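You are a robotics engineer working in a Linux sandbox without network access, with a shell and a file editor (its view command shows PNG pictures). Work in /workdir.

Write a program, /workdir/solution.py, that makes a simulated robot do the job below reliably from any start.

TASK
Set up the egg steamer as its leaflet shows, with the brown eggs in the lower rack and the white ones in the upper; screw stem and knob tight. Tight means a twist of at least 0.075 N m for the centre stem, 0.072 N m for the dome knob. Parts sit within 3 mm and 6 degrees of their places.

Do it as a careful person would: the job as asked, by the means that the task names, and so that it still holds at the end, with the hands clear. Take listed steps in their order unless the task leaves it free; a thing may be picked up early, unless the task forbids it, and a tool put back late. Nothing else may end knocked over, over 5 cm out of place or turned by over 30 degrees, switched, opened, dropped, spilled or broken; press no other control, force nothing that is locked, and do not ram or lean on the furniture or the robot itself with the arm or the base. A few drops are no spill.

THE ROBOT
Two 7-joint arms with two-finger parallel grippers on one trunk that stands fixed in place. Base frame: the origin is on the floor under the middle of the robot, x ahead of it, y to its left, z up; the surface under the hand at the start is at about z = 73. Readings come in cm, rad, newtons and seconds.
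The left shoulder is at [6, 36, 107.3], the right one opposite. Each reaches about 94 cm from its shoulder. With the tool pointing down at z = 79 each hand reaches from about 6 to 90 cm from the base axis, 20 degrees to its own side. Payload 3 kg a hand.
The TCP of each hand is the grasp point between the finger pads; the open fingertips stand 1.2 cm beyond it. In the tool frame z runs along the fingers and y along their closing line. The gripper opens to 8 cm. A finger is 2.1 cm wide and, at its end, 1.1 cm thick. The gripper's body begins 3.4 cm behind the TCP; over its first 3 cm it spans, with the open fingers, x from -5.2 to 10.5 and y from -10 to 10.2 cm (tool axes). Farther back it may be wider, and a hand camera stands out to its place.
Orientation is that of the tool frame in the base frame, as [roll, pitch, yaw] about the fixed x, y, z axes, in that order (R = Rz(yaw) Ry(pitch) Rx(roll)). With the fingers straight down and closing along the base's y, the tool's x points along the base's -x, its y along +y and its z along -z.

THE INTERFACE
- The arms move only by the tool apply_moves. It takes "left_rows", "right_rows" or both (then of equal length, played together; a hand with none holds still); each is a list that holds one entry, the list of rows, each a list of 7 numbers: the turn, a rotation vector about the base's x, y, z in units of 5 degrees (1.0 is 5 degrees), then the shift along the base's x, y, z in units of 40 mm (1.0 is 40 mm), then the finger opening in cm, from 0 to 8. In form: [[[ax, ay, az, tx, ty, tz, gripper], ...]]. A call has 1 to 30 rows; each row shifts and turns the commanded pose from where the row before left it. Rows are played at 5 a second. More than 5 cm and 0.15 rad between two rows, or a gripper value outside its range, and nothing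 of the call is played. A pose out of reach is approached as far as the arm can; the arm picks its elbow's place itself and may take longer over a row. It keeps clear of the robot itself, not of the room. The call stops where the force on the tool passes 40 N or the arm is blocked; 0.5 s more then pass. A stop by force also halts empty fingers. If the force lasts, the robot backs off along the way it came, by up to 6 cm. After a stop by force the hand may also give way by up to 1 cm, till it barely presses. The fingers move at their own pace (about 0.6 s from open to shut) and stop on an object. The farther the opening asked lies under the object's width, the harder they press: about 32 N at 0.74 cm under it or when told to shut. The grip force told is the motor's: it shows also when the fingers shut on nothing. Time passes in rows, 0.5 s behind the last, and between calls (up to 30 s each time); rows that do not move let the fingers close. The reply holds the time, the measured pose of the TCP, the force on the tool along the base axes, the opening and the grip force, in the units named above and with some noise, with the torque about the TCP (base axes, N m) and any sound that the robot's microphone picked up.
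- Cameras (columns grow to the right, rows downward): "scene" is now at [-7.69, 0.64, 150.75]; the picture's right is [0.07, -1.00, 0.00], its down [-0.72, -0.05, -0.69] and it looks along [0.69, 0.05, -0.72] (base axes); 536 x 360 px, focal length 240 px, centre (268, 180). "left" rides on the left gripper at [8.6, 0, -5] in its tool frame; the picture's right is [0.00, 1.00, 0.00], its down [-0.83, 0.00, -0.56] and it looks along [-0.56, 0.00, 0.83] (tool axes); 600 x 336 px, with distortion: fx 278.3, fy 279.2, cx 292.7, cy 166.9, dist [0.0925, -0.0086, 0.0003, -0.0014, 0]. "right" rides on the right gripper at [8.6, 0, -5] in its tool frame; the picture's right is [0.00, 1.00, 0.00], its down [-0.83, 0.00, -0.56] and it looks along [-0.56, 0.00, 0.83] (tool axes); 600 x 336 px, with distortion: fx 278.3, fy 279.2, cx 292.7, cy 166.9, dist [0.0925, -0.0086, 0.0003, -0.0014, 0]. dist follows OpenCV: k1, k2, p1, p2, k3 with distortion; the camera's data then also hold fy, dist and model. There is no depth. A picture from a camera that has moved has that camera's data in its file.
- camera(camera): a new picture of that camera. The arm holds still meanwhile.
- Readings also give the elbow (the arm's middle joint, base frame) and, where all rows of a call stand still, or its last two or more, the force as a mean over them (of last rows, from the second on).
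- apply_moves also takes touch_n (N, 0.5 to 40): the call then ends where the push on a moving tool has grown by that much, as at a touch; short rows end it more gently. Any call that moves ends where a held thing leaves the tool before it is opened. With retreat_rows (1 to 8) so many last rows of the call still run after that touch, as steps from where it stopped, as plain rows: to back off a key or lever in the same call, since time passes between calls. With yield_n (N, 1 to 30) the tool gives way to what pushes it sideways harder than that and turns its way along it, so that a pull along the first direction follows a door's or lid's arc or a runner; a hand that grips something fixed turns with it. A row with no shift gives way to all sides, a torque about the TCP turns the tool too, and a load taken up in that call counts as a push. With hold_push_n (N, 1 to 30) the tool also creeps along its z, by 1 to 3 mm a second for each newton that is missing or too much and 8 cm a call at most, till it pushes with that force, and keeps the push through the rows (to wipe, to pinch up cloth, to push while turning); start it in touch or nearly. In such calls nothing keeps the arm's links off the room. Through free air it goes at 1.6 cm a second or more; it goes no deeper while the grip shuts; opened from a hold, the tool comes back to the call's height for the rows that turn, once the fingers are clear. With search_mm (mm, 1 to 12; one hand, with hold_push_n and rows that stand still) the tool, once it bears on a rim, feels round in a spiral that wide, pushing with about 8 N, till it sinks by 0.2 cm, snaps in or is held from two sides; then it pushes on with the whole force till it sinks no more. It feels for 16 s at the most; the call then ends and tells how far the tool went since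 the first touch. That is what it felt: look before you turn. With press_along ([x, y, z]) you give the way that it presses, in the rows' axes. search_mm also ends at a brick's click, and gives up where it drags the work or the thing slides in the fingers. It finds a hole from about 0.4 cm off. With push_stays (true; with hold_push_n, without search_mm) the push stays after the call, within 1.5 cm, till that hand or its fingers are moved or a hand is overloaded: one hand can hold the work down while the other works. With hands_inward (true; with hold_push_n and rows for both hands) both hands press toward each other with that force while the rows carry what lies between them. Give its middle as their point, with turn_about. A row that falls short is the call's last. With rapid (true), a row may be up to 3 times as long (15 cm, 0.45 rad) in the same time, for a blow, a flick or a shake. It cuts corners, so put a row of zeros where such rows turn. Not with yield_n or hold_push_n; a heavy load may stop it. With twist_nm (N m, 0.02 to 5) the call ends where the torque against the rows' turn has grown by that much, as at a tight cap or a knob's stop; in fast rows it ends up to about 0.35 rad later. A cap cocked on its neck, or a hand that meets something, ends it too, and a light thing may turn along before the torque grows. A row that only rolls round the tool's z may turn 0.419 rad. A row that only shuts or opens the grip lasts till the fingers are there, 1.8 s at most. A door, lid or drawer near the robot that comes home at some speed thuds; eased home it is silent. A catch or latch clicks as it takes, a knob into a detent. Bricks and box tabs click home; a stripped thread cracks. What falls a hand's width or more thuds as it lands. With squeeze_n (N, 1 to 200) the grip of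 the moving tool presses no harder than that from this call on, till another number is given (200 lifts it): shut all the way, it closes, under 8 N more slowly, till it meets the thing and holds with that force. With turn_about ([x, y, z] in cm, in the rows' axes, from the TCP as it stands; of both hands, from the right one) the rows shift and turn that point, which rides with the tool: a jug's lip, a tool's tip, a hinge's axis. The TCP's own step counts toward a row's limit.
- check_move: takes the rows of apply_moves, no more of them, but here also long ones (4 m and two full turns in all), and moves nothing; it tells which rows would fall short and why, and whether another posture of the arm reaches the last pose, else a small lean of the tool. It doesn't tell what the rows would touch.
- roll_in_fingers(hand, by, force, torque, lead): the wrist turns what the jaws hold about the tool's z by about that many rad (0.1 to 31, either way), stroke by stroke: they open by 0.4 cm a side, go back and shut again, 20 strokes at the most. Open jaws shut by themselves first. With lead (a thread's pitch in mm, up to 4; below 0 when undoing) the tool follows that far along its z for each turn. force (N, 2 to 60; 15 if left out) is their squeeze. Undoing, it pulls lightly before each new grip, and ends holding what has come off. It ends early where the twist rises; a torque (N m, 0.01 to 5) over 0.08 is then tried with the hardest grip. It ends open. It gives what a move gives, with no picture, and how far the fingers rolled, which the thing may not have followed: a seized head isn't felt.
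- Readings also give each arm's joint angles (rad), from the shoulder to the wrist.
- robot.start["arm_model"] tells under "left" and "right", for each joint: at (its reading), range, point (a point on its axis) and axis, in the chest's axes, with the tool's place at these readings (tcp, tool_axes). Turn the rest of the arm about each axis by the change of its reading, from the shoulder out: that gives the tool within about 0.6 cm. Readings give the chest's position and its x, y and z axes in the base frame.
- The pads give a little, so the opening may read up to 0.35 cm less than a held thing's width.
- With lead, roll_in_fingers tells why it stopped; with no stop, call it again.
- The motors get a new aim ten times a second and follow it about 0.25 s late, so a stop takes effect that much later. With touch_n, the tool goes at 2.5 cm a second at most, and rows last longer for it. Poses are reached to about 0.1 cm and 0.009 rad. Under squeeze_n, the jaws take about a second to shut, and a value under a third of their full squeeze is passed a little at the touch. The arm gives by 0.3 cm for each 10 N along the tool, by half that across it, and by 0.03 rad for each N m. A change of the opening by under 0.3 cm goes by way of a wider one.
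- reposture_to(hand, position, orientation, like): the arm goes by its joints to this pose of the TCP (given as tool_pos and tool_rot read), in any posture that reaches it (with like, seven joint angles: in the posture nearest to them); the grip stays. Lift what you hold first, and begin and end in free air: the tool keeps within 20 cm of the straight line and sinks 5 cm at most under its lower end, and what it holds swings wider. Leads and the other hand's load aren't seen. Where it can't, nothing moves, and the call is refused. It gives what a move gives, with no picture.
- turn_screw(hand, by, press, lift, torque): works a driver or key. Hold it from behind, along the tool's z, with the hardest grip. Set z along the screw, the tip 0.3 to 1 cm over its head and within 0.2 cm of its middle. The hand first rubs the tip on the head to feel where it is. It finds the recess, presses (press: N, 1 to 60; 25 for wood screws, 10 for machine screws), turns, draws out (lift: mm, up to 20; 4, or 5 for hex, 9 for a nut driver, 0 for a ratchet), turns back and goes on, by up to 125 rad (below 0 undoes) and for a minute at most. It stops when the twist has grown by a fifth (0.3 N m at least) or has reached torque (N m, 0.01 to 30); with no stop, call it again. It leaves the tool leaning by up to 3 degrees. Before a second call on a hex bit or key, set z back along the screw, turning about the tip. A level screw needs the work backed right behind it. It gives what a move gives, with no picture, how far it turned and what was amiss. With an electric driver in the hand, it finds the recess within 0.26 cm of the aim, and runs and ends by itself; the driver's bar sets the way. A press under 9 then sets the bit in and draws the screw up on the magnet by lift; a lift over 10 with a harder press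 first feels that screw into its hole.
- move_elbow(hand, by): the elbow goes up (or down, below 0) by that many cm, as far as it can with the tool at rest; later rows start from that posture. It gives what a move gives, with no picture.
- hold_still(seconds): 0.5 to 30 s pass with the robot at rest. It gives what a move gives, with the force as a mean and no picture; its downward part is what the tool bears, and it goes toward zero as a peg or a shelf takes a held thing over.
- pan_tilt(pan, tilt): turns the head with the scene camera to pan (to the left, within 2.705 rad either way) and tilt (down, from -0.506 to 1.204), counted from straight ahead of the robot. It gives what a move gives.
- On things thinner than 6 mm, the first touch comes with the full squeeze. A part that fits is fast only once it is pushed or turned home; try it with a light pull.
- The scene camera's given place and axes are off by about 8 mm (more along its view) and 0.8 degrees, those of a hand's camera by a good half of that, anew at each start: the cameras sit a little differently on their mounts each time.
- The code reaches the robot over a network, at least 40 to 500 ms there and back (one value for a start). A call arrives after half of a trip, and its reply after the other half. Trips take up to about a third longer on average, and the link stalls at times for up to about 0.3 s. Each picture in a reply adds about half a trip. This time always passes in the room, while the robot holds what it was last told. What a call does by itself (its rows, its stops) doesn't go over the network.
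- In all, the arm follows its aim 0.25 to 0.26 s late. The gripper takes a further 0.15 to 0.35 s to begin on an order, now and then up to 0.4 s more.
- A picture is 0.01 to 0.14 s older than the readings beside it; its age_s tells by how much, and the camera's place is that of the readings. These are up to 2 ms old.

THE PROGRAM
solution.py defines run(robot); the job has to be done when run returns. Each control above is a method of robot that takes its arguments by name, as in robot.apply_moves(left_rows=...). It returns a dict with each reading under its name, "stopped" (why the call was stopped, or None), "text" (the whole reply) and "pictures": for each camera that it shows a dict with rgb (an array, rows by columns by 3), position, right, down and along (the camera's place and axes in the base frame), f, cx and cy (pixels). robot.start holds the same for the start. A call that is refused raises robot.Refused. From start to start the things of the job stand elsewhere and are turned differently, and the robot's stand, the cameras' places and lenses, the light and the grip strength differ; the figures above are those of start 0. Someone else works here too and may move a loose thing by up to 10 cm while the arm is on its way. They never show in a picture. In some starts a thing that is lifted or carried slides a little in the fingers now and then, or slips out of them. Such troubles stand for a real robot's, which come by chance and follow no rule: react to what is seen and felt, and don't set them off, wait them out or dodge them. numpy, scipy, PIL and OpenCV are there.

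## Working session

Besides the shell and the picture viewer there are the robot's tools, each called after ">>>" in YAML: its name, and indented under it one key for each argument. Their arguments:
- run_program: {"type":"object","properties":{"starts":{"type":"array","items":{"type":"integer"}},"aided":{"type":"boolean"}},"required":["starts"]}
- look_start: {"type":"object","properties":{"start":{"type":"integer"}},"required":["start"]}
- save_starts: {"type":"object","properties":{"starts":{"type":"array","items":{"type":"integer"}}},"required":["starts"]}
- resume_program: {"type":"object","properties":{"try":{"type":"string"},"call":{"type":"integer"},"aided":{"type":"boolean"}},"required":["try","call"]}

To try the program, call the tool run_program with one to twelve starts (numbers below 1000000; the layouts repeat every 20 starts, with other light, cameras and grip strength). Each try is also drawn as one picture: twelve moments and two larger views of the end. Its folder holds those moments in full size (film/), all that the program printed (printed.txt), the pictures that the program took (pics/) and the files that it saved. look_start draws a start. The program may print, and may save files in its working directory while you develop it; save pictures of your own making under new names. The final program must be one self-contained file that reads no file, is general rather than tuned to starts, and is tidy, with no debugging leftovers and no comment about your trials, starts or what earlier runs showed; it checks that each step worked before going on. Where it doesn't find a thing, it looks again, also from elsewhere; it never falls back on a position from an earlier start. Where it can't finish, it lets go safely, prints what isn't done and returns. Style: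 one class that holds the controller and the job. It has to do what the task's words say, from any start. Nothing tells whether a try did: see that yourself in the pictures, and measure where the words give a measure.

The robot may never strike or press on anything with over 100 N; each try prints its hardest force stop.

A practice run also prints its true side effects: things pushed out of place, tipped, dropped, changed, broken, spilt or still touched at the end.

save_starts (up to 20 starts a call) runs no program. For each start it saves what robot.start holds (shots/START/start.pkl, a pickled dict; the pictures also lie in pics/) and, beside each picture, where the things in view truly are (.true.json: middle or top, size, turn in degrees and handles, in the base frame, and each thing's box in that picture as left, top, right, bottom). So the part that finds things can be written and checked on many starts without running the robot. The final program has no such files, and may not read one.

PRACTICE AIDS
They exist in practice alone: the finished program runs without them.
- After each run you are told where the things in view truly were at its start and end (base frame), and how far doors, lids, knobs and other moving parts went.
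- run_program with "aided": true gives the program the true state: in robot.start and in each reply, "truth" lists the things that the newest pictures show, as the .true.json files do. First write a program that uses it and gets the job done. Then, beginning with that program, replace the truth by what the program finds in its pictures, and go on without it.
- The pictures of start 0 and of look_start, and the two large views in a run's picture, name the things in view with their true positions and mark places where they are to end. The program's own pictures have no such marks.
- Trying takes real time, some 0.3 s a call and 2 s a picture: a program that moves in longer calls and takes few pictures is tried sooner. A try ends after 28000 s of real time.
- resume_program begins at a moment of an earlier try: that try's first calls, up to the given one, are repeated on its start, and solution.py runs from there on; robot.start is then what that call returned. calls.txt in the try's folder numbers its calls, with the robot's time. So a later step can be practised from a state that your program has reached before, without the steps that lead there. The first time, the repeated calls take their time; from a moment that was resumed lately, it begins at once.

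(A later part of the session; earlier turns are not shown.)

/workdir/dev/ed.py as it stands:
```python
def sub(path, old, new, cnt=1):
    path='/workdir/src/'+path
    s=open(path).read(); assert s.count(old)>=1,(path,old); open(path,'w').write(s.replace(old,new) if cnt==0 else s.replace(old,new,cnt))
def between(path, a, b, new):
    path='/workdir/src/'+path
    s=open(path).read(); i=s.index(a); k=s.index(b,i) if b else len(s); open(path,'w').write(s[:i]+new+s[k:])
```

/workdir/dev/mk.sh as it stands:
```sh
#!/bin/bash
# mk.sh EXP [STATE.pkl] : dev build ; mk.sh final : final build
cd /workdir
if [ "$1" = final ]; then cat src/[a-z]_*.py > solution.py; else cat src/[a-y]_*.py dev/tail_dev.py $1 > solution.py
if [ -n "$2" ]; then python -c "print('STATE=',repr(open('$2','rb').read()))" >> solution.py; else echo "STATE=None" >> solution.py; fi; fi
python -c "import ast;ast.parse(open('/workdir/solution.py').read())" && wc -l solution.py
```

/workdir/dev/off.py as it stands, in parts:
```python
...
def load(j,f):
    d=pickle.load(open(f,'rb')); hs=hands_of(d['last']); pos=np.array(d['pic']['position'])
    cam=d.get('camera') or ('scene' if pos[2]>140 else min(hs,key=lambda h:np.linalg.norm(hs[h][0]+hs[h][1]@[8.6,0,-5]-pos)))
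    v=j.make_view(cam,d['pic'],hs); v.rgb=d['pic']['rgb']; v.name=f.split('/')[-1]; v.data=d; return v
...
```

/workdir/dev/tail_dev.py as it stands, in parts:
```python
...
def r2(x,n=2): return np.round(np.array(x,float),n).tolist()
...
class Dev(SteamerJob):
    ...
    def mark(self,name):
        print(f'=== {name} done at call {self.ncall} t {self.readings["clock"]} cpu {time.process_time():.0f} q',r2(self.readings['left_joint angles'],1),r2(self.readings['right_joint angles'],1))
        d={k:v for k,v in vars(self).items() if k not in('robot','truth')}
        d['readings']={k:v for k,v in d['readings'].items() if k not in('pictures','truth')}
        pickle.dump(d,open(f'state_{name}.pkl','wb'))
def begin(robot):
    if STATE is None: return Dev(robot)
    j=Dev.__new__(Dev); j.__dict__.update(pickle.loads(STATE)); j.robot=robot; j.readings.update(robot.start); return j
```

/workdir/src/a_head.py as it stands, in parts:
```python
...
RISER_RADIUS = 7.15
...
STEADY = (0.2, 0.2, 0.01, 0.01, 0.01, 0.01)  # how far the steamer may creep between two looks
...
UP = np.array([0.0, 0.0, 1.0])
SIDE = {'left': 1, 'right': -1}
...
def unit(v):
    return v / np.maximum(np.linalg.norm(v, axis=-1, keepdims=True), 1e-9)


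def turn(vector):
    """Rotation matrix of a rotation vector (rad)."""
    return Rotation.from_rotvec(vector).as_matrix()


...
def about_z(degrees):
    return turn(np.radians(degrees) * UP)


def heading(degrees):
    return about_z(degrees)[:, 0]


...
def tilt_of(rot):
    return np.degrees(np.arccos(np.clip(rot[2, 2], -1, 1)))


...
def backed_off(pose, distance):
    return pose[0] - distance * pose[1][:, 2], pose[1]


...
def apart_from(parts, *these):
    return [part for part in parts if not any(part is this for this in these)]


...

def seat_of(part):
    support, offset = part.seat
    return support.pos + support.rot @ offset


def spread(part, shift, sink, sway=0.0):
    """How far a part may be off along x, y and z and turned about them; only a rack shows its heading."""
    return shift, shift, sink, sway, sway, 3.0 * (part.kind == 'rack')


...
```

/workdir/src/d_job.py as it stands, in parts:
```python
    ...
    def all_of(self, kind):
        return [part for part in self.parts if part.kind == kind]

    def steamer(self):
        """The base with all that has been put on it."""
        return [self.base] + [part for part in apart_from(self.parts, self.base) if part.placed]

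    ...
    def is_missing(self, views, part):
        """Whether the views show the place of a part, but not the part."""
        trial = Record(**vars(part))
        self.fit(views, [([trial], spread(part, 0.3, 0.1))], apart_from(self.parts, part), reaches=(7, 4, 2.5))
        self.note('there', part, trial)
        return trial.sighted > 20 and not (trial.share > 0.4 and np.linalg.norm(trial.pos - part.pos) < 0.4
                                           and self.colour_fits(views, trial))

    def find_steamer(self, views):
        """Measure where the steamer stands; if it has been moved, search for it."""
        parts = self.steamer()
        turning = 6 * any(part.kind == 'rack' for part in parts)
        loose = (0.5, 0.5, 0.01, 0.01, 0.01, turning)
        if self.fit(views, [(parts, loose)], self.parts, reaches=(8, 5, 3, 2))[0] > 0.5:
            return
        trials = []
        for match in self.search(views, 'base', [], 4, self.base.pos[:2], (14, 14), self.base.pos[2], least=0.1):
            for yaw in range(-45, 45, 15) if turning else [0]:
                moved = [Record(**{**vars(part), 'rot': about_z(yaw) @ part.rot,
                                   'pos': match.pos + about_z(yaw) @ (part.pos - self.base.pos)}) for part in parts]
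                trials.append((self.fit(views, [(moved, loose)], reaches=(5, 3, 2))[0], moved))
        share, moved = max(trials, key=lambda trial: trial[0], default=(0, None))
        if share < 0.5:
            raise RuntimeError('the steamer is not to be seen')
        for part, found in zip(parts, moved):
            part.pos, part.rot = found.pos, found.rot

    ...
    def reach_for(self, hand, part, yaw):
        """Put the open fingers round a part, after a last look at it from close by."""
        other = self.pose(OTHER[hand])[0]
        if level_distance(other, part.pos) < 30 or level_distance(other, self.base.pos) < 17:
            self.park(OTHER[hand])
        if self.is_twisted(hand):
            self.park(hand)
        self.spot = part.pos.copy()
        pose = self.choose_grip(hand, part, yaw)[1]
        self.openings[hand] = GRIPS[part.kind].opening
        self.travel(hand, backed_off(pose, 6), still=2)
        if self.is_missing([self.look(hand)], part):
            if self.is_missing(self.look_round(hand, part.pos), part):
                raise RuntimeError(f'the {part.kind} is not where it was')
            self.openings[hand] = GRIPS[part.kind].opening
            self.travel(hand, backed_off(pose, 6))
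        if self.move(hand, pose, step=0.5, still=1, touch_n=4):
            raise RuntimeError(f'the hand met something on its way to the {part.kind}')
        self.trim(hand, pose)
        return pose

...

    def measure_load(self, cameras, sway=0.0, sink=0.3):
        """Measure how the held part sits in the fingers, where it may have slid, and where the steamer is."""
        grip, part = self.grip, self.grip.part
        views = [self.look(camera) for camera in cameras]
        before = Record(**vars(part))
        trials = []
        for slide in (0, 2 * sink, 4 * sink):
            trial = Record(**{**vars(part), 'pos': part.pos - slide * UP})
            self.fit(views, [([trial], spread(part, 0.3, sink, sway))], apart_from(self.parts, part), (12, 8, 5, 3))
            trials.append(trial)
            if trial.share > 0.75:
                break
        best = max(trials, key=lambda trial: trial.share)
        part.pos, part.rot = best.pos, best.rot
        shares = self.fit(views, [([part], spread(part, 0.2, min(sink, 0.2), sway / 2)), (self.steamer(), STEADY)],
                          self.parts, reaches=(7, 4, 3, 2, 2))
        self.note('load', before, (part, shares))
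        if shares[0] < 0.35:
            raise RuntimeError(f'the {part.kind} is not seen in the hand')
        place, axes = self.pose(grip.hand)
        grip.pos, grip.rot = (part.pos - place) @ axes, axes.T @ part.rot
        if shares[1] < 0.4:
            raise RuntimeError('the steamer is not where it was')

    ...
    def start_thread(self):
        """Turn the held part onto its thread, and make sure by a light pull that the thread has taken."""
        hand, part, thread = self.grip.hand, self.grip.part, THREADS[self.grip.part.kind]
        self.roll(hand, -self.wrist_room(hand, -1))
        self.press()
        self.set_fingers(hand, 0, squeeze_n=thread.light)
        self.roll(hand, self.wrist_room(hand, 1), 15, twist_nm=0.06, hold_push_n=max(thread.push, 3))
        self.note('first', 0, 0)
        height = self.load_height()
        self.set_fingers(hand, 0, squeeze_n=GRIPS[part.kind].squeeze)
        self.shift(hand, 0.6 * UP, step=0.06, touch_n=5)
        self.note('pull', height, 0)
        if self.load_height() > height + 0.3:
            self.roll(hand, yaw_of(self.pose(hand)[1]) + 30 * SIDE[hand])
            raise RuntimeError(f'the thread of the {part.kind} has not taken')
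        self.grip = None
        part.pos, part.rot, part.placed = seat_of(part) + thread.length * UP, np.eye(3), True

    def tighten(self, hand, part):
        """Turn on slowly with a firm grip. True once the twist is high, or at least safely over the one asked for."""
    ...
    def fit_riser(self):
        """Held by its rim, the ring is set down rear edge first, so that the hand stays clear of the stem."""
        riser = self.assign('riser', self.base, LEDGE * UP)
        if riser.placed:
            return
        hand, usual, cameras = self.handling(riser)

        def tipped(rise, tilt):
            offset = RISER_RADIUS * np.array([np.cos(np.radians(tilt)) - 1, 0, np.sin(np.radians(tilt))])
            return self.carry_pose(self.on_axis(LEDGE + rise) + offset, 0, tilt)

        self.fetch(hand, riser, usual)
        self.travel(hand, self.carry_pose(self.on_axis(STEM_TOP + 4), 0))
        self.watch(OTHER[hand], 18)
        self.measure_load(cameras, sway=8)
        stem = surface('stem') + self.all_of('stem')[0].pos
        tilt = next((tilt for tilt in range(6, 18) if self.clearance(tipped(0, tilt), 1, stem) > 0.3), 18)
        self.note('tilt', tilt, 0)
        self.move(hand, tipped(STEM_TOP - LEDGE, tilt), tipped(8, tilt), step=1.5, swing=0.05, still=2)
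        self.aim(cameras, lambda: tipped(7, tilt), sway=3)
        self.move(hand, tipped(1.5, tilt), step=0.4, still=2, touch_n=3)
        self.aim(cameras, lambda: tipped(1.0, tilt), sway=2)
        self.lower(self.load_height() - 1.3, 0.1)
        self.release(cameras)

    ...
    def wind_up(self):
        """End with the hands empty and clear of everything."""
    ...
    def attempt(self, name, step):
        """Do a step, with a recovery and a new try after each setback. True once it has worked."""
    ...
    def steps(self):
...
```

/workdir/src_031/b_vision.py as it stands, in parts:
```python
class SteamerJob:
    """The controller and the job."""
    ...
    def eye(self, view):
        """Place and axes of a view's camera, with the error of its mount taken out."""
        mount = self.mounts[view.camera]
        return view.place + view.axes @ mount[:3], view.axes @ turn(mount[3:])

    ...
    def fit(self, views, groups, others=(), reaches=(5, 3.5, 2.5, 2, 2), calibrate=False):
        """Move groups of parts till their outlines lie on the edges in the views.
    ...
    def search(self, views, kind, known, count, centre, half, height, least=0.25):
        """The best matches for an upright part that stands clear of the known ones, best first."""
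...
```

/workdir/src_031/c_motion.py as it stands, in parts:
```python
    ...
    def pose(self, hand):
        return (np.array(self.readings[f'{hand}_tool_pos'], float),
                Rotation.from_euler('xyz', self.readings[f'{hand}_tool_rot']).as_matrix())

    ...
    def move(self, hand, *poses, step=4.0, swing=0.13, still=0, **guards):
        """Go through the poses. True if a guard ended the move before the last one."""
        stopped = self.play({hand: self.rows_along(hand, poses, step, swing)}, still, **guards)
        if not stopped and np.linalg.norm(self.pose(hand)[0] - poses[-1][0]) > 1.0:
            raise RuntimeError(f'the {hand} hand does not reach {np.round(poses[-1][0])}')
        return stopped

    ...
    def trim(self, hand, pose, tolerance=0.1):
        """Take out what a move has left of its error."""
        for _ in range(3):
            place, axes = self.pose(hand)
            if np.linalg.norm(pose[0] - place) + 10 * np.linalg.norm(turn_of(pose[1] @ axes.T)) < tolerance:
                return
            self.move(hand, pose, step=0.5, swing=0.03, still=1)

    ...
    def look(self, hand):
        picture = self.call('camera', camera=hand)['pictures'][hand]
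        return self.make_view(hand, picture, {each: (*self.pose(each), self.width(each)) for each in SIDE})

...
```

View /workdir/runs/035_start34/film.png

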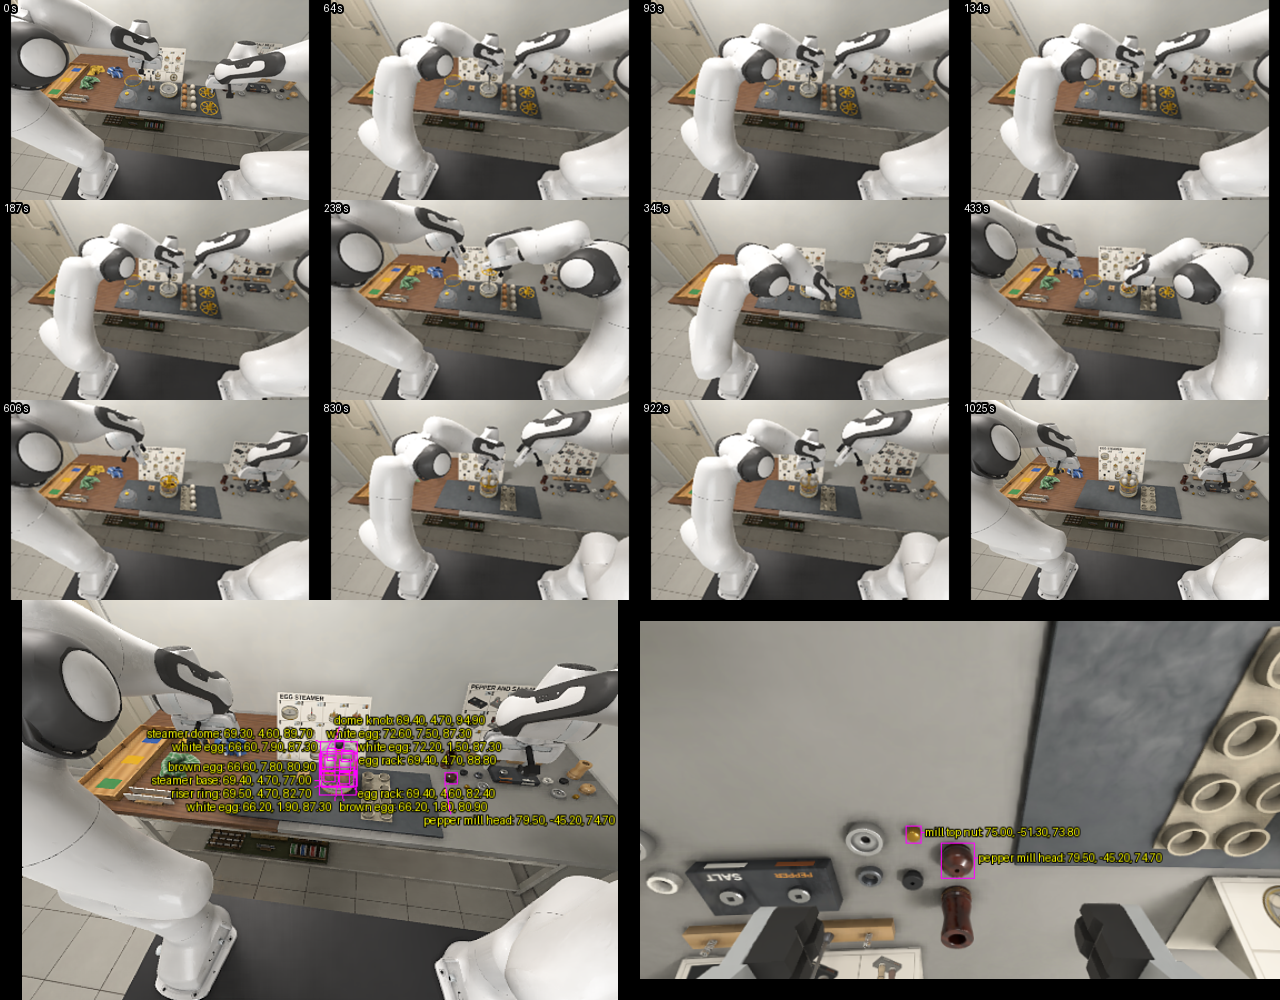

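```bash
cd /workdir; cat dev/f3.py dev/f4.py dev/ed.py; ls runs/035_start34/film; ls runs | grep 017
```

```text
NAMES='survey stem orient rack1 brown riser rack2 white dome knob'.split()
def go(j,upto=99):
    for k,(name,step) in enumerate(j.steps()):
        if k<getattr(j,'next',0) or k>upto: continue
        if not j.attempt(name,step):
            print('GAVE UP',name); break
        j.next=k+1; j.mark(NAMES[k])
    j.wind_up(); print('END',getattr(j,'next',0))
_lift=Dev.lift; _inspect=Dev.inspect
rng=np.random.default_rng()
dropped={}; redo={}
def lift(self):
    k=self.grip.part.kind
    dropped[k]=dropped.get(k,0)+1
    if dropped[k]==1 and not self.is_on_steamer(self.grip.part):
        h=self.grip.hand; up=rng.uniform(1.8,2.5)
        self.shift(h,up*UP,step=0.5)
        self.grip=None
        self.set_fingers(h,GRIPS[k].width+0.9)
        print('INJECT drop',k,up)
        raise RuntimeError('injected drop')
    _lift(self)
def inspect(self,views,part,play=0.0):
    seen=_inspect(self,views,part,play)
    k=part.kind
    if k in('rack','brown','white','dome'):
        if k not in redo and (k not in EGG_TONES or rng.random()<0.4): redo[k]=(part,part.tries)
        if k in redo and redo[k][0] is part and part.tries==redo[k][1]:
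            part.placed=False; print('INJECT redo',k,r2(part.pos))
    return seen
Dev.lift=lift; Dev.inspect=inspect
def run(robot):
    go(begin(robot))
NAMES='survey stem orient rack1 brown riser rack2 white dome knob'.split()
def go(j,upto=99):
    for k,(name,step) in enumerate(j.steps()):
        if k<getattr(j,'next',0) or k>upto: continue
        if not j.attempt(name,step):
            print('GAVE UP',name); break
        j.next=k+1; j.mark(NAMES[k])
    j.wind_up(); print('END',getattr(j,'next',0))
_t=Dev.tighten
def tighten(self,hand,part):
    self.look('right'); print('BEFORE',self.true(part),self.true(self.base))
    r=_t(self,hand,part)
    self.look('right'); print('AFTER',self.true(part),self.true(self.base))
    return r
Dev.tighten=tighten
def run(robot):
    go(begin(robot),1)
_w=Dev.wind_back
def wind_back(self,hand,part,sq):
    self.look('right'); print('   W',self.true(part),self.true(self.base))
    _w(self,hand,part,sq)
Dev.wind_back=wind_back
def sub(path, old, new, cnt=1):
    path='/workdir/src/'+path
    s=open(path).read(); assert s.count(old)>=1,(path,old); open(path,'w').write(s.replace(old,new) if cnt==0 else s.replace(old,new,cnt))
def between(path, a, b, new):
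    path='/workdir/src/'+path
    s=open(path).read(); i=s.index(a); k=s.index(b,i) if b else len(s); open(path,'w').write(s[:i]+new+s[k:])
00_0s.png
01_64s.png
02_93s.png
03_134s.png
04_187s.png
05_238s.png
06_345s.png
07_433s.png
08_606s.png
09_830s.png
10_922s.png
11_1025s.png
017_start0
```

```bash
cd /workdir; python - <<'E'
import re,glob
for f in sorted(glob.glob('runs/0[23]*_start*/printed.txt')):
    out=[]
    for l in open(f):
        m=re.search(r'\[(\d+) v\d+ t(\d+)\] load (\w+) d \[([^\]]*)\]',l)
        if m:
            d=[float(x) for x in m[4].split(',')]
            if m[3]!='riser' and (abs(d[2])>0.22 or abs(d[0])>0.3 or abs(d[1])>0.3): out.append(f'{m[1]}:{m[3]}{d}')
        if 'left the tool' in l and l.startswith('   !'): out.append('LEFT:'+l.split()[1]+(' thud' if 'thud' in l else '')+' '+re.search(r'row \d+',l)[0])
        if l.startswith('Setback'): out.append('SB('+l.split(':',1)[1].strip()[:32]+')')
    if out: print(f.split('/')[1],*out)
E
```

```text
024_start5 31:stem[-0.02, -0.03, -0.29]
025_start5 LEFT:163 row 3
027_start5 29:stem[0.1, -0.03, -0.29] 113:rack[-0.09, -0.01, -0.42] 163:brown[0.12, -0.05, -0.37] 313:white[0.03, -0.09, -0.5] 330:white[0.08, -0.02, -0.64] LEFT:395 row 2
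031_start23 SB(the riser is not where it was)
031_start5 28:stem[0.11, 0.02, -0.25]
032_start26 SB(injected drop) SB(injected drop) SB(the rack does not sit well) SB(injected drop) SB(the brown does not sit well) SB(injected drop) SB(injected drop) SB(the white does not sit well) SB(injected drop) SB(stopped in row 1 (left hand): th) SB(injected drop)
032_start27 SB(injected drop) SB(injected drop) SB(the rack does not sit well) SB(injected drop) 272:brown[0.02, -0.08, -0.63] SB(the brown does not sit well) SB(injected drop) SB(injected drop) 510:white[-0.06, -0.07, -0.4] SB(the white does not sit well) SB(injected drop) SB(the dome does not sit well) SB(injected drop)
034_start2 SB(the stem does not get tight)
034_start27 SB(the stem does not get tight)
034_start29 SB(the stem does not get tight)
035_start31 LEFT:223 row 7 SB(the brown has left the fingers) LEFT:378 row 5 SB(the white has left the fingers)
035_start32 304:white[0.03, 0.01, -0.23] 414:knob[0.01, -0.03, -0.38]
035_start33 LEFT:158 row 5 SB(the brown has left the fingers) 321:white[0.07, 0.07, -0.41]
035_start34 SB(the hand met something on its wa)
035_start35 LEFT:467 row 1 SB(stopped in row 1 (left hand): th)
035_start36 SB(the riser is not seen in the han)
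035_start37 SB(the fingers did not shut on the ) LEFT:430 thud row 10 SB(the dome has left the fingers)
```

```bash
cd /workdir; ls runs/035_start37/film; python - <<'E'
import pickle,numpy as np
d=pickle.load(open('runs/035_start37/state_setback430.pkl','rb'))
print(d['readings']['text'])
E
```

```text
00_0s.png
01_66s.png
02_95s.png
03_136s.png
04_192s.png
05_265s.png
06_344s.png
07_472s.png
08_656s.png
09_882s.png
10_981s.png
11_1093s.png
clock: 837.8
left_tool_pos: [56.4, 25.19, 104.44]
left_tool_rot: [3.142, -0.007, 2.611]
left_force: [1.3, -1.1, -1.2]
left_moment: [0.12, 0.07, 0.0]
left_width: 0.02
left_finger_force: 18.7
left_joint angles: [0.297, -0.066, -0.086, 2.218, -0.009, 0.995, -0.314]
left_elbow: [11.62, 34.84, 139.56]
right_tool_pos: [56.31, -46.03, 101.05]
right_tool_rot: [3.142, -0.005, 3.137]
right_force: [0.3, -2.9, -0.9]
right_moment: [0.19, 0.04, -0.01]
right_width: 7.98
right_finger_force: 0.1
right_joint angles: [0.279, -0.037, -0.471, 2.271, -0.024, 0.908, -0.173]
right_elbow: [13.07, -37.86, 139.3]
left joints allow a turn about the tool's z of: [3.316, -2.269]
chest position: [0.09, -0.12, 107.29]
chest axes: [[1.0, 0.0, -0.0007], [0.0, 1.0, 0.0012], [0.0007, -0.0012, 1.0]]
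head pan, tilt: [0.042, 0.784]
heard: thud
stopped in row 10 (left hand): the held thing left the tool; the commanded pose is now the measured one
```

```bash
cd /workdir; cp -r src src_035
python - <<'E'
import sys; sys.path.insert(0,'dev')
from ed import *
sub('d_job.py',"if self.move(hand, pose, step=0.5, still=1, touch_n=4):\n            raise RuntimeError(f'the hand met","if self.move(hand, backed_off(pose, 0.3), step=0.5, still=1, touch_n=4):\n            raise RuntimeError(f'the hand met")
sub('a_head.py','''def seat_of(part):''','''def displaced(part, shift=0.0, rot=np.eye(3), pivot=0.0):
    """A copy of a part, turned about pivot and then shifted."""
    return Record(**{**vars(part), 'pos': pivot + shift + rot @ (part.pos - pivot), 'rot': rot @ part.rot})


def seat_of(part):''')
sub('d_job.py',"        trial = Record(**vars(part))\n        self.fit(views, [([trial], spread(part, 0.3, 0.1))]","        trial = displaced(part)\n        self.fit(views, [([trial], spread(part, 0.3, 0.1))]")
sub('d_job.py',"""                moved = [Record(**{**vars(part), 'rot': about_z(yaw) @ part.rot,
                                   'pos': match.pos + about_z(yaw) @ (part.pos - self.base.pos)}) for part in parts]
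""","""                moved = [displaced(part, match.pos - self.base.pos, about_z(yaw), self.base.pos) for part in parts]
""")
between('d_job.py',"    def measure_load(","        best = max(trials","""    def given_way(self, drop):
        \"\"\"The held part as it would be had it sunk by drop: the ring sags about its rim, other parts slide.\"\"\"
        part, place = self.grip.part, self.pose(self.grip.hand)[0]
        if part.kind != 'riser':
            return displaced(part, -drop * UP)
        return displaced(part, rot=turn(drop / RISER_RADIUS * unit(np.cross(UP, part.pos - place))), pivot=place)

    def measure_load(self, cameras, sway=0.0, sink=0.3):
        \"\"\"Measure how the held part sits in the fingers, where it may have slid, and where the steamer is.\"\"\"
        grip, part = self.grip, self.grip.part
        views = [self.look(camera) for camera in cameras]
        before = Record(**vars(part))
        trials = [self.given_way(drop) for drop in (0, 2 * sink, 4 * sink)]
        for count, trial in enumerate(trials, 1):
            self.fit(views, [([trial], spread(part, 0.3, sink, sway))], apart_from(self.parts, part), (12, 8, 5, 3))
            if trial.share > 0.75:
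                break
""")
sub('d_job.py',"best = max(trials, key=lambda trial: trial.share)\n        part.pos, part.rot = best.pos","best = max(trials[:count], key=lambda trial: trial.share)\n        part.pos, part.rot = best.pos")
sub('d_job.py',"self.measure_load(cameras, sway=8)","self.measure_load(cameras, sway=8, sink=0.5)")
sub('d_job.py',"""seat_of(part) + thread.length * UP, np.eye(3), True
""","""seat_of(part) + thread.length * UP, np.eye(3), True
        self.fit([self.look(camera) for camera in SIDE], [(self.steamer(), STEADY)], self.parts, reaches=(7, 4, 3, 2))
""")
E
grep -n "def measure_load" -A26 src/d_job.py; cat dev/off.py
```

```text
212:    def measure_load(self, cameras, sway=0.0, sink=0.3):
213-        """Measure how the held part sits in the fingers, where it may have slid, and where the steamer is."""
214-        grip, part = self.grip, self.grip.part
215-        views = [self.look(camera) for camera in cameras]
216-        before = Record(**vars(part))
217-        trials = [self.given_way(drop) for drop in (0, 2 * sink, 4 * sink)]
218-        for count, trial in enumerate(trials, 1):
219-            self.fit(views, [([trial], spread(part, 0.3, sink, sway))], apart_from(self.parts, part), (12, 8, 5, 3))
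220-            if trial.share > 0.75:
221-                break
222-        best = max(trials[:count], key=lambda trial: trial.share)
223-        part.pos, part.rot = best.pos, best.rot
224-        shares = self.fit(views, [([part], spread(part, 0.2, min(sink, 0.2), sway / 2)), (self.steamer(), STEADY)],
225-                          self.parts, reaches=(7, 4, 3, 2, 2))
226-        self.note('load', before, (part, shares))
227-        if shares[0] < 0.35:
228-            raise RuntimeError(f'the {part.kind} is not seen in the hand')
229-        place, axes = self.pose(grip.hand)
230-        grip.pos, grip.rot = (part.pos - place) @ axes, axes.T @ part.rot
231-        if shares[1] < 0.4:
232-            raise RuntimeError('the steamer is not where it was')
233-
234-    def aim(self, cameras, pose, sway=0.0, sink=0.3):
235-        """Bring the held part to where pose() wants it, correcting by what the cameras see."""
236-        hand = self.grip.hand
237-        for _ in range(3):
238-            self.measure_load(cameras, sway, sink)
"""offline helpers"""
import pickle,glob,json,sys,time,numpy as np,cv2
src=''.join(open(f).read() for f in sorted(glob.glob('/workdir/src/[a-y]_*.py')))
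exec(compile(src,'src','exec'))
np.set_printoptions(precision=3,suppress=True,linewidth=200)
def job():
    j=SteamerJob.__new__(SteamerJob); j.mounts={c:np.zeros(6) for c in('left','right','scene')}; return j
def hands_of(l):
    return {h:(np.array(l[h+'_tool_pos'],float),Rotation.from_euler('xyz',l[h+'_tool_rot']).as_matrix(),l[h+'_width']) for h in('left','right')}
def load(j,f):
    d=pickle.load(open(f,'rb')); hs=hands_of(d['last']); pos=np.array(d['pic']['position'])
    cam=d.get('camera') or ('scene' if pos[2]>140 else min(hs,key=lambda h:np.linalg.norm(hs[h][0]+hs[h][1]@[8.6,0,-5]-pos)))
    v=j.make_view(cam,d['pic'],hs); v.rgb=d['pic']['rgb']; v.name=f.split('/')[-1]; v.data=d; return v
KIND={'steamer base':'base','egg rack':'rack','brown egg':'brown','white egg':'white','riser ring':'riser','steamer dome':'dome','centre stem':'stem','dome knob':'knob'}
def layout():
    P=[new_part('base',[69,4.5,74.2]),new_part('stem',[70,19.5,74.5]),new_part('knob',[59,19.5,74.2]),new_part('riser',[72.6,36,74.2]),new_part('dome',[55.4,36,74.2]),new_part('rack',[55.6,-28.3,74.2]),new_part('rack',[72.4,-28.3,74.2])]
    O=[new_part('holder',[70,19.5,74.2])]
    for k,y in(('brown',-8.9),('white',-15.7)):
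        for x in(53.5,60.5,67.5,74.5): P.append(new_part(k,[x,y,74.6])); O.append(new_part('cup',[x,y,74.2]))
    return P,O
def draw(j,v,parts,others=(),sc=2,reach=2):
    im=cv2.resize(np.ascontiguousarray(v.rgb[:,:,::-1]),None,fx=sc,fy=sc,interpolation=cv2.INTER_CUBIC)
    for p in parts:
        if p.kind in('cup','holder'): continue
        P,px,n,t=j.visible_outline(v,p,list(parts)+list(others))
        if not len(P): continue
        g,s=j.find_edges(v,px,n,t,reach)
        for q,gg,ss in zip(px,g,s):
            col=(255,0,255) if ss==0 else (0,255,0) if abs(gg)<.9 else (0,0,255)
            cv2.circle(im,tuple(np.rint(((q+.5)*sc-.5)*16).astype(int)),14,col,-1,cv2.LINE_AA,4)
    if v.camera!='scene': im=np.ascontiguousarray(im[::-1,::-1])
    cv2.putText(im,v.name,(4,14),0,.5,(0,0,255),1)
    return im
def mont(ims,cols=2,out='/workdir/dev/v.png'):
    H=max(i.shape[0] for i in ims);W=max(i.shape[1] for i in ims)
    ims=[np.pad(i,((0,H-i.shape[0]),(0,W-i.shape[1]),(0,0))) for i in ims]
    while len(ims)%cols: ims.append(ims[0]*0)
    cv2.imwrite(out,np.vstack([np.hstack(ims[i:i+cols]) for i in range(0,len(ims),cols)]))
def tilt(p): return np.degrees(np.arccos(np.clip(p.rot[2,2],-1,1)))
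def yaw(p): return np.degrees(np.arctan2(p.rot[1,0],p.rot[0,0]))
def truth_parts(T):
    out=[]
    for t in T:
        k=KIND.get(t['name'])
        if k:
            p=new_part(k,t['centre'][:2]+[t['foot_top_z'][0]],t['yaw']+90); p.t=t; out.append(p)
    return out
def views_of(j,d): return [load(j,f) for f in sorted(glob.glob(f'/workdir/runs/{d}/v*.pkl'))]
def job():
    j=SteamerJob.__new__(SteamerJob); j.mounts={c:np.zeros(6) for c in('left','right','scene')}; j.parts=[]; j.floor=74.0; j.grip=None; j.base=None; return j
```

```bash
cd /workdir; python - <<'E'
import sys; sys.path.insert(0,'dev')
from ed import *
between('d_job.py',"        trials = [self.given_way(drop)","        part.pos, part.rot = best.pos","""        trials = []
        for drop in (0, 2 * sink, 4 * sink):
            trial = self.given_way(drop)
            self.fit(views, [([trial], spread(part, 0.3, sink, sway))], apart_from(self.parts, part), (12, 8, 5, 3))
            trials.append(trial)
            if trial.share > 0.75:
                break
        best = max(trials, key=lambda trial: trial.share)
""")
E
cat > dev/t12.py <<'E'
exec(open('/workdir/dev/off.py').read())
j=SteamerJob.__new__(SteamerJob); j.__dict__.update(pickle.load(open('runs/035_start36/state_setback240.pkl','rb')))
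vs={'left':None,'right':None}
for n in (38,39):
    v=load(j,f'runs/035_start36/v{n:03d}.pkl'); vs[v.camera]=v
j.look=lambda c:vs[c]
j.note=lambda t,a,b:print(t,b[0].pos,tilt_of(b[0].rot),b[1])
g=j.grip; place,axes=j.pose(g.hand); g.part.pos,g.part.rot=place+axes@g.pos,axes@g.rot
j.measure_load(('left','right'),sway=8,sink=.5)
print([ (t['centre'],t['tilt'],t['foot_top_z']) for t in v.data['truth'] if 'riser' in t['name']])
E
python dev/t12.py
cat > dev/f5.py <<'E'
# riser set down off-centre on purpose
import os
OFF=np.array(OFFSET)
_lower=Dev.lower
def lower(self,height,step,force=3.0):
    if self.grip.part.kind=='riser' and not getattr(self,'didoff',0):
        self.didoff=1; p,a=self.pose(self.grip.hand); self.trim(self.grip.hand,(p+OFF,a),0.04); print('INJECT offset',OFF)
    return _lower(self,height,step,force)
Dev.lower=lower
def run(robot):
    j=begin(robot)
    try: j.fit_riser(); print('OK')
    except RuntimeError as e: print('FAIL',e)
    r=j.all_of('riser')[0]; print('axis',r2(r.rot[:,2],3),'pos',r2(r.pos-seat_of(r)))
    j.mark('end')
E
(echo "OFFSET=[0.35,0,0]"; cat dev/f5.py) > /tmp/e.py; dev/mk.sh /tmp/e.py runs/035_start30/state_brown.pkl; grep "=== brown" runs/035_start30/printed.txt
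```

```text
load [69.268  5.902 97.748] 10.386807545074815 [np.float64(0.665158371040724), np.float64(0.8658346333853354)]
[([69.2, 5.3, 101.3], 10, [95.9, 106.6])]
1455 solution.py
=== brown done at call 224 t 451.0 cpu 90 q [0.4, -0.0, -0.6, 2.3, -0.0, 0.9, -0.2] [1.1, 0.8, -0.6, 1.3, 0.3, 1.2, 1.4]
```

>>> resume_program:
  try: "035_start30"
  call: 224
  aided: true

```text
start 30: the program ran to its end; ended at 503 s after 33 calls; force stops 0; side effects: none; picture: runs/036_start30/film.png
truly, at the start (base frame, cm): steamer base middle [69.0, 4.5, 77.0], turned -90.0 degrees; egg rack middle [72.4, -28.3, 77.4], turned -90.0 degrees; brown egg middle [53.5, -8.9, 77.4], turned -90.0 degrees; brown egg middle [60.5, -8.9, 77.4], turned -90.0 degrees; brown egg middle [67.5, -8.9, 77.4], turned -90.0 degrees; brown egg middle [74.5, -8.9, 77.4], turned -90.0 degrees; egg rack middle [55.6, -28.3, 77.4], turned -90.0 degrees; white egg middle [53.5, -15.7, 77.4], turned -90.0 degrees; white egg middle [60.5, -15.7, 77.4], turned -90.0 degrees; white egg middle [67.5, -15.7, 77.4], turned -90.0 degrees; white egg middle [74.5, -15.7, 77.4], turned -90.0 degrees; riser ring middle [72.6, 36.0, 77.7], turned -90.0 degrees; steamer dome middle [55.4, 36.0, 78.3], turned -90.0 degrees; centre stem middle [70.0, 19.5, 82.5], turned -90.0 degrees; dome knob middle [59.0, 19.5, 75.2], turned -90.0 degrees; stem holder middle [70.0, 19.5, 75.6], turned -90.0 degrees
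truly, at the end (base frame, cm): steamer base middle [69.0, 4.5, 77.0], turned -90.0 degrees; egg rack middle [72.4, -28.3, 77.4], turned -90.0 degrees; brown egg middle [72.0, 7.6, 80.9], turned -156.0 degrees; brown egg middle [66.0, 7.5, 80.9], turned -104.0 degrees; brown egg middle [72.1, 1.6, 80.9], turned -55.0 degrees; brown egg middle [66.1, 1.4, 80.9], turned -115.0 degrees; egg rack middle [69.1, 4.5, 82.4], turned -89.0 degrees; white egg middle [53.5, -15.7, 77.4], turned -90.0 degrees; white egg middle [60.5, -15.7, 77.4], turned -90.0 degrees; white egg middle [67.5, -15.7, 77.4], turned -90.0 degrees; white egg middle [74.5, -15.7, 77.4], turned -90.0 degrees; riser ring middle [69.1, 4.5, 82.7], turned -63.0 degrees; steamer dome middle [55.4, 36.0, 78.3], turned -90.0 degrees; centre stem middle [69.0, 4.5, 86.9], turned -90.0 degrees; dome knob middle [59.0, 19.5, 75.2], turned -90.0 degrees; stem holder middle [70.0, 19.5, 75.6], turned -90.0 degrees
[227 v38 t457] there riser d [0.2, -0.02, -0.03] tilt 0.0 yaw -0 sh 0.64/188 err[-0.0, 0.0, 0.1] T(tilt 0 yaw 0 foot 74.2)
[231 v38 t464] took 0.0 riser  p [76.15, 42.21, 79.8] yaw -30 F [1.0, -0.2, 1.1] Mz 0.12 w 0.78 40.5
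[236 v40 t473] load riser d [-0.03, 1.15, -0.85] tilt 6.4 yaw 30 sh 0.69/235 err[0.2, 0.4, -0.2] T(tilt 6 yaw 27 foot 97.1) | base [69.03, 4.61, 74.24] 0.78
[236 v40 t473] tilt 12.0 0 h 23.83 p [69.03, 11.83, 104.49] yaw -0 F [-0.3, 0.5, -1.2] Mz 0.0 w 0.73 39.8
[239 v42 t478] load riser d [-0.09, 0.06, -0.06] tilt 11.9 yaw 30 sh 0.71/198 err[0.1, 0.3, -0.1] T(tilt 12 yaw 27 foot 86.9) | base [69.03, 4.6, 74.24] 0.76
[245 v44 t487] load riser d [-0.08, -0.02, -0.07] tilt 11.9 yaw 29 sh 0.74/173 err[0.1, 0.3, -0.2] T(tilt 12 yaw 27 foot 80.3) | base [69.0, 4.59, 74.24] 0.67
INJECT offset [0.35 0.   0.  ]
[252 v44 t498] lower 6.253 True h 6.73 p [68.39, 11.5, 86.62] yaw -2 F [-0.4, 0.6, -0.6] Mz -0.01 w 0.73 39.8
[257 v46 t502] inspect riser True [0.03, 0.06, -0.02] tilt 0.1 yaw 29 sh 0.70/343 err[-0.0, 0.1, 0.1] T(tilt 0 yaw 27 foot 79.2) | base [69.02, 4.59, 74.25] err[0.0, 0.1, 0.1] T(tilt 0 yaw 0 foot 74.2)
OK
axis [0.001, -0.001, 1.0] pos [0.03, 0.06, -0.02]
=== end done at call 257 t 501.9 cpu 5 q [0.8, 0.4, -0.4, 2.3, 0.0, -0.2, 0.5] [1.1, 0.0, -0.8, 2.1, 0.5, 0.8, -1.1]
```

```bash
cd /workdir; (echo "OFFSET=[-0.5,0,0]"; cat dev/f5.py; echo "Dev.note=(lambda n:lambda s,t,a,b: n(s,t,a,b) if t in('lower','inspect') else 0)(Dev.note)") > /tmp/e.py; dev/mk.sh /tmp/e.py runs/035_start30/state_brown.pkl
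```

```text
1456 solution.py
```

>>> resume_program:
  try: "035_start30"
  call: 224
  aided: true

```text
start 30: the program ran to its end; ended at 506 s after 34 calls; force stops 0; side effects: none; picture: runs/037_start30/film.png
truly, at the start (base frame, cm): steamer base middle [69.0, 4.5, 77.0], turned -90.0 degrees; egg rack middle [72.4, -28.3, 77.4], turned -90.0 degrees; brown egg middle [53.5, -8.9, 77.4], turned -90.0 degrees; brown egg middle [60.5, -8.9, 77.4], turned -90.0 degrees; brown egg middle [67.5, -8.9, 77.4], turned -90.0 degrees; brown egg middle [74.5, -8.9, 77.4], turned -90.0 degrees; egg rack middle [55.6, -28.3, 77.4], turned -90.0 degrees; white egg middle [53.5, -15.7, 77.4], turned -90.0 degrees; white egg middle [60.5, -15.7, 77.4], turned -90.0 degrees; white egg middle [67.5, -15.7, 77.4], turned -90.0 degrees; white egg middle [74.5, -15.7, 77.4], turned -90.0 degrees; riser ring middle [72.6, 36.0, 77.7], turned -90.0 degrees; steamer dome middle [55.4, 36.0, 78.3], turned -90.0 degrees; centre stem middle [70.0, 19.5, 82.5], turned -90.0 degrees; dome knob middle [59.0, 19.5, 75.2], turned -90.0 degrees; stem holder middle [70.0, 19.5, 75.6], turned -90.0 degrees
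truly, at the end (base frame, cm): steamer base middle [69.0, 4.5, 77.0], turned -90.0 degrees; egg rack middle [72.4, -28.3, 77.4], turned -90.0 degrees; brown egg middle [72.0, 7.6, 80.9], turned -156.0 degrees; brown egg middle [66.0, 7.5, 80.9], turned -104.0 degrees; brown egg middle [72.1, 1.6, 80.9], turned -55.0 degrees; brown egg middle [66.1, 1.4, 80.9], turned -115.0 degrees; egg rack middle [69.1, 4.5, 82.4], turned -89.0 degrees; white egg middle [53.5, -15.7, 77.4], turned -90.0 degrees; white egg middle [60.5, -15.7, 77.4], turned -90.0 degrees; white egg middle [67.5, -15.7, 77.4], turned -90.0 degrees; white egg middle [74.5, -15.7, 77.4], turned -90.0 degrees; riser ring middle [69.0, 4.7, 82.7], turned -60.0 degrees; steamer dome middle [55.4, 36.0, 78.3], turned -90.0 degrees; centre stem middle [69.0, 4.5, 86.9], turned -90.0 degrees; dome knob middle [59.0, 19.5, 75.2], turned -90.0 degrees; stem holder middle [70.0, 19.5, 75.6], turned -90.0 degrees
INJECT offset [-0.5  0.   0. ]
[253 v44 t501] lower 6.121 True h 6.99 p [67.38, 11.27, 86.92] yaw -1 F [-0.1, -0.4, 0.2] Mz -0.03 w 0.73 40.2
[258 v46 t505] inspect riser True [-0.03, 0.18, -0.01] tilt 0.1 yaw 30 sh 0.69/363 err[-0.0, 0.1, 0.1] T(tilt 0 yaw 30 foot 79.2) | base [69.0, 4.58, 74.25] err[0.0, 0.1, 0.1] T(tilt 0 yaw 0 foot 74.2)
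OK
axis [0.002, -0.001, 1.0] pos [-0.03, 0.18, -0.01]
=== end done at call 258 t 504.9 cpu 6 q [0.9, 0.4, -0.5, 2.3, 0.1, -0.2, 0.5] [1.1, -0.0, -0.8, 2.1, 0.4, 0.8, -1.1]
```

```bash
cd /workdir; sed -i 's/^OFFSET=.*/OFFSET=[0,-0.45,0]/' solution.py
```

```text
(no output)
```

>>> resume_program:
  try: "035_start30"
  call: 224
  aided: true

```text
start 30: the program ran to its end; ended at 502 s after 32 calls; force stops 0; side effects: none; picture: runs/038_start30/film.png
truly, at the start (base frame, cm): steamer base middle [69.0, 4.5, 77.0], turned -90.0 degrees; egg rack middle [72.4, -28.3, 77.4], turned -90.0 degrees; brown egg middle [53.5, -8.9, 77.4], turned -90.0 degrees; brown egg middle [60.5, -8.9, 77.4], turned -90.0 degrees; brown egg middle [67.5, -8.9, 77.4], turned -90.0 degrees; brown egg middle [74.5, -8.9, 77.4], turned -90.0 degrees; egg rack middle [55.6, -28.3, 77.4], turned -90.0 degrees; white egg middle [53.5, -15.7, 77.4], turned -90.0 degrees; white egg middle [60.5, -15.7, 77.4], turned -90.0 degrees; white egg middle [67.5, -15.7, 77.4], turned -90.0 degrees; white egg middle [74.5, -15.7, 77.4], turned -90.0 degrees; riser ring middle [72.6, 36.0, 77.7], turned -90.0 degrees; steamer dome middle [55.4, 36.0, 78.3], turned -90.0 degrees; centre stem middle [70.0, 19.5, 82.5], turned -90.0 degrees; dome knob middle [59.0, 19.5, 75.2], turned -90.0 degrees; stem holder middle [70.0, 19.5, 75.6], turned -90.0 degrees
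truly, at the end (base frame, cm): steamer base middle [69.0, 4.5, 77.0], turned -90.0 degrees; egg rack middle [72.4, -28.3, 77.4], turned -90.0 degrees; brown egg middle [72.0, 7.6, 80.9], turned -156.0 degrees; brown egg middle [66.0, 7.5, 80.9], turned -104.0 degrees; brown egg middle [72.1, 1.6, 80.9], turned -55.0 degrees; brown egg middle [66.1, 1.4, 80.9], turned -115.0 degrees; egg rack middle [69.1, 4.5, 82.4], turned -89.0 degrees; white egg middle [53.5, -15.7, 77.4], turned -90.0 degrees; white egg middle [60.5, -15.7, 77.4], turned -90.0 degrees; white egg middle [67.5, -15.7, 77.4], turned -90.0 degrees; white egg middle [74.5, -15.7, 77.4], turned -90.0 degrees; riser ring middle [69.0, 4.5, 82.7], turned -60.0 degrees; steamer dome middle [55.4, 36.0, 78.3], turned -90.0 degrees; centre stem middle [69.0, 4.5, 86.9], turned -90.0 degrees; dome knob middle [59.0, 19.5, 75.2], turned -90.0 degrees; stem holder middle [70.0, 19.5, 75.6], turned -90.0 degrees
INJECT offset [ 0.   -0.45  0.  ]
[251 v44 t497] lower 6.145 True h 6.65 p [68.12, 11.04, 86.58] yaw -1 F [0.5, 0.6, 0.1] Mz 0.0 w 0.73 40.3
[256 v46 t501] inspect riser True [-0.05, 0.0, -0.03] tilt 0.1 yaw 30 sh 0.69/353 err[-0.0, 0.1, 0.1] T(tilt 0 yaw 30 foot 79.2) | base [69.01, 4.57, 74.24] err[0.0, 0.1, 0.1] T(tilt 0 yaw 0 foot 74.2)
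OK
axis [0.002, -0.001, 1.0] pos [-0.06, 0.0, -0.03]
=== end done at call 256 t 501.1 cpu 5 q [1.0, 0.5, -0.6, 2.3, 0.0, -0.2, 0.5] [1.1, -0.0, -0.8, 2.1, 0.5, 0.7, -1.1]
```

```bash
cd /workdir
python - <<'E'
s=open('dev/tail_dev.py').read()
s=s.replace("PROBE=0\n","""_print=print
def print(*a):
    t=' '.join(map(str,a))
    with open('log.txt','a') as f: f.write(t+'\\n')
    if not t.startswith(('[','===')): _print(t[:150])
""")
open('dev/tail_dev.py','w').write(s)
E
cat > dev/f6.py <<'E'
NAMES='survey stem orient rack1 brown riser rack2 white dome knob'.split()
rng=np.random.default_rng()
def vec():
    return rng.uniform(3,8)*heading(rng.uniform(0,360))
def move_belief(parts,pivot,tag):
    v=vec(); yaw=rng.uniform(-15,15); pivot=pivot.copy()
    for p in parts:
        q=displaced(p,v,about_z(yaw),pivot); p.pos,p.rot=q.pos,q.rot
    print('INJECT',tag,r2(v,1),round(yaw))
def go(j):
    when=set(rng.choice([1,3,4,5,6,7,8,9],3,replace=False)); loose=set(rng.choice([1,3,4,7,9],2,replace=False))-when
    for k,(name,step) in enumerate(j.steps()):
        if k in when: move_belief(j.steamer(),j.base.pos,'steamer@'+NAMES[k])
        if k in loose:
            kinds={1:('stem','holder'),3:('rack',),4:('brown','white','cup'),7:('white','cup'),9:('knob',)}[k]
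            ps=[p for p in j.parts if p.kind in kinds and not p.placed]
            if k==3: ps=[max(ps,key=lambda p:-p.pos[0])]
            move_belief(ps,np.mean([p.pos for p in ps],axis=0),kinds[0]+'@'+NAMES[k])
        if not j.attempt(name,step):
            print('GAVE UP',name); break
        j.next=k+1; j.mark(NAMES[k])
    j.wind_up(); print('END',getattr(j,'next',0))
def run(robot):
    go(begin(robot))
E
dev/mk.sh dev/f6.py
```

```text
1467 solution.py
```

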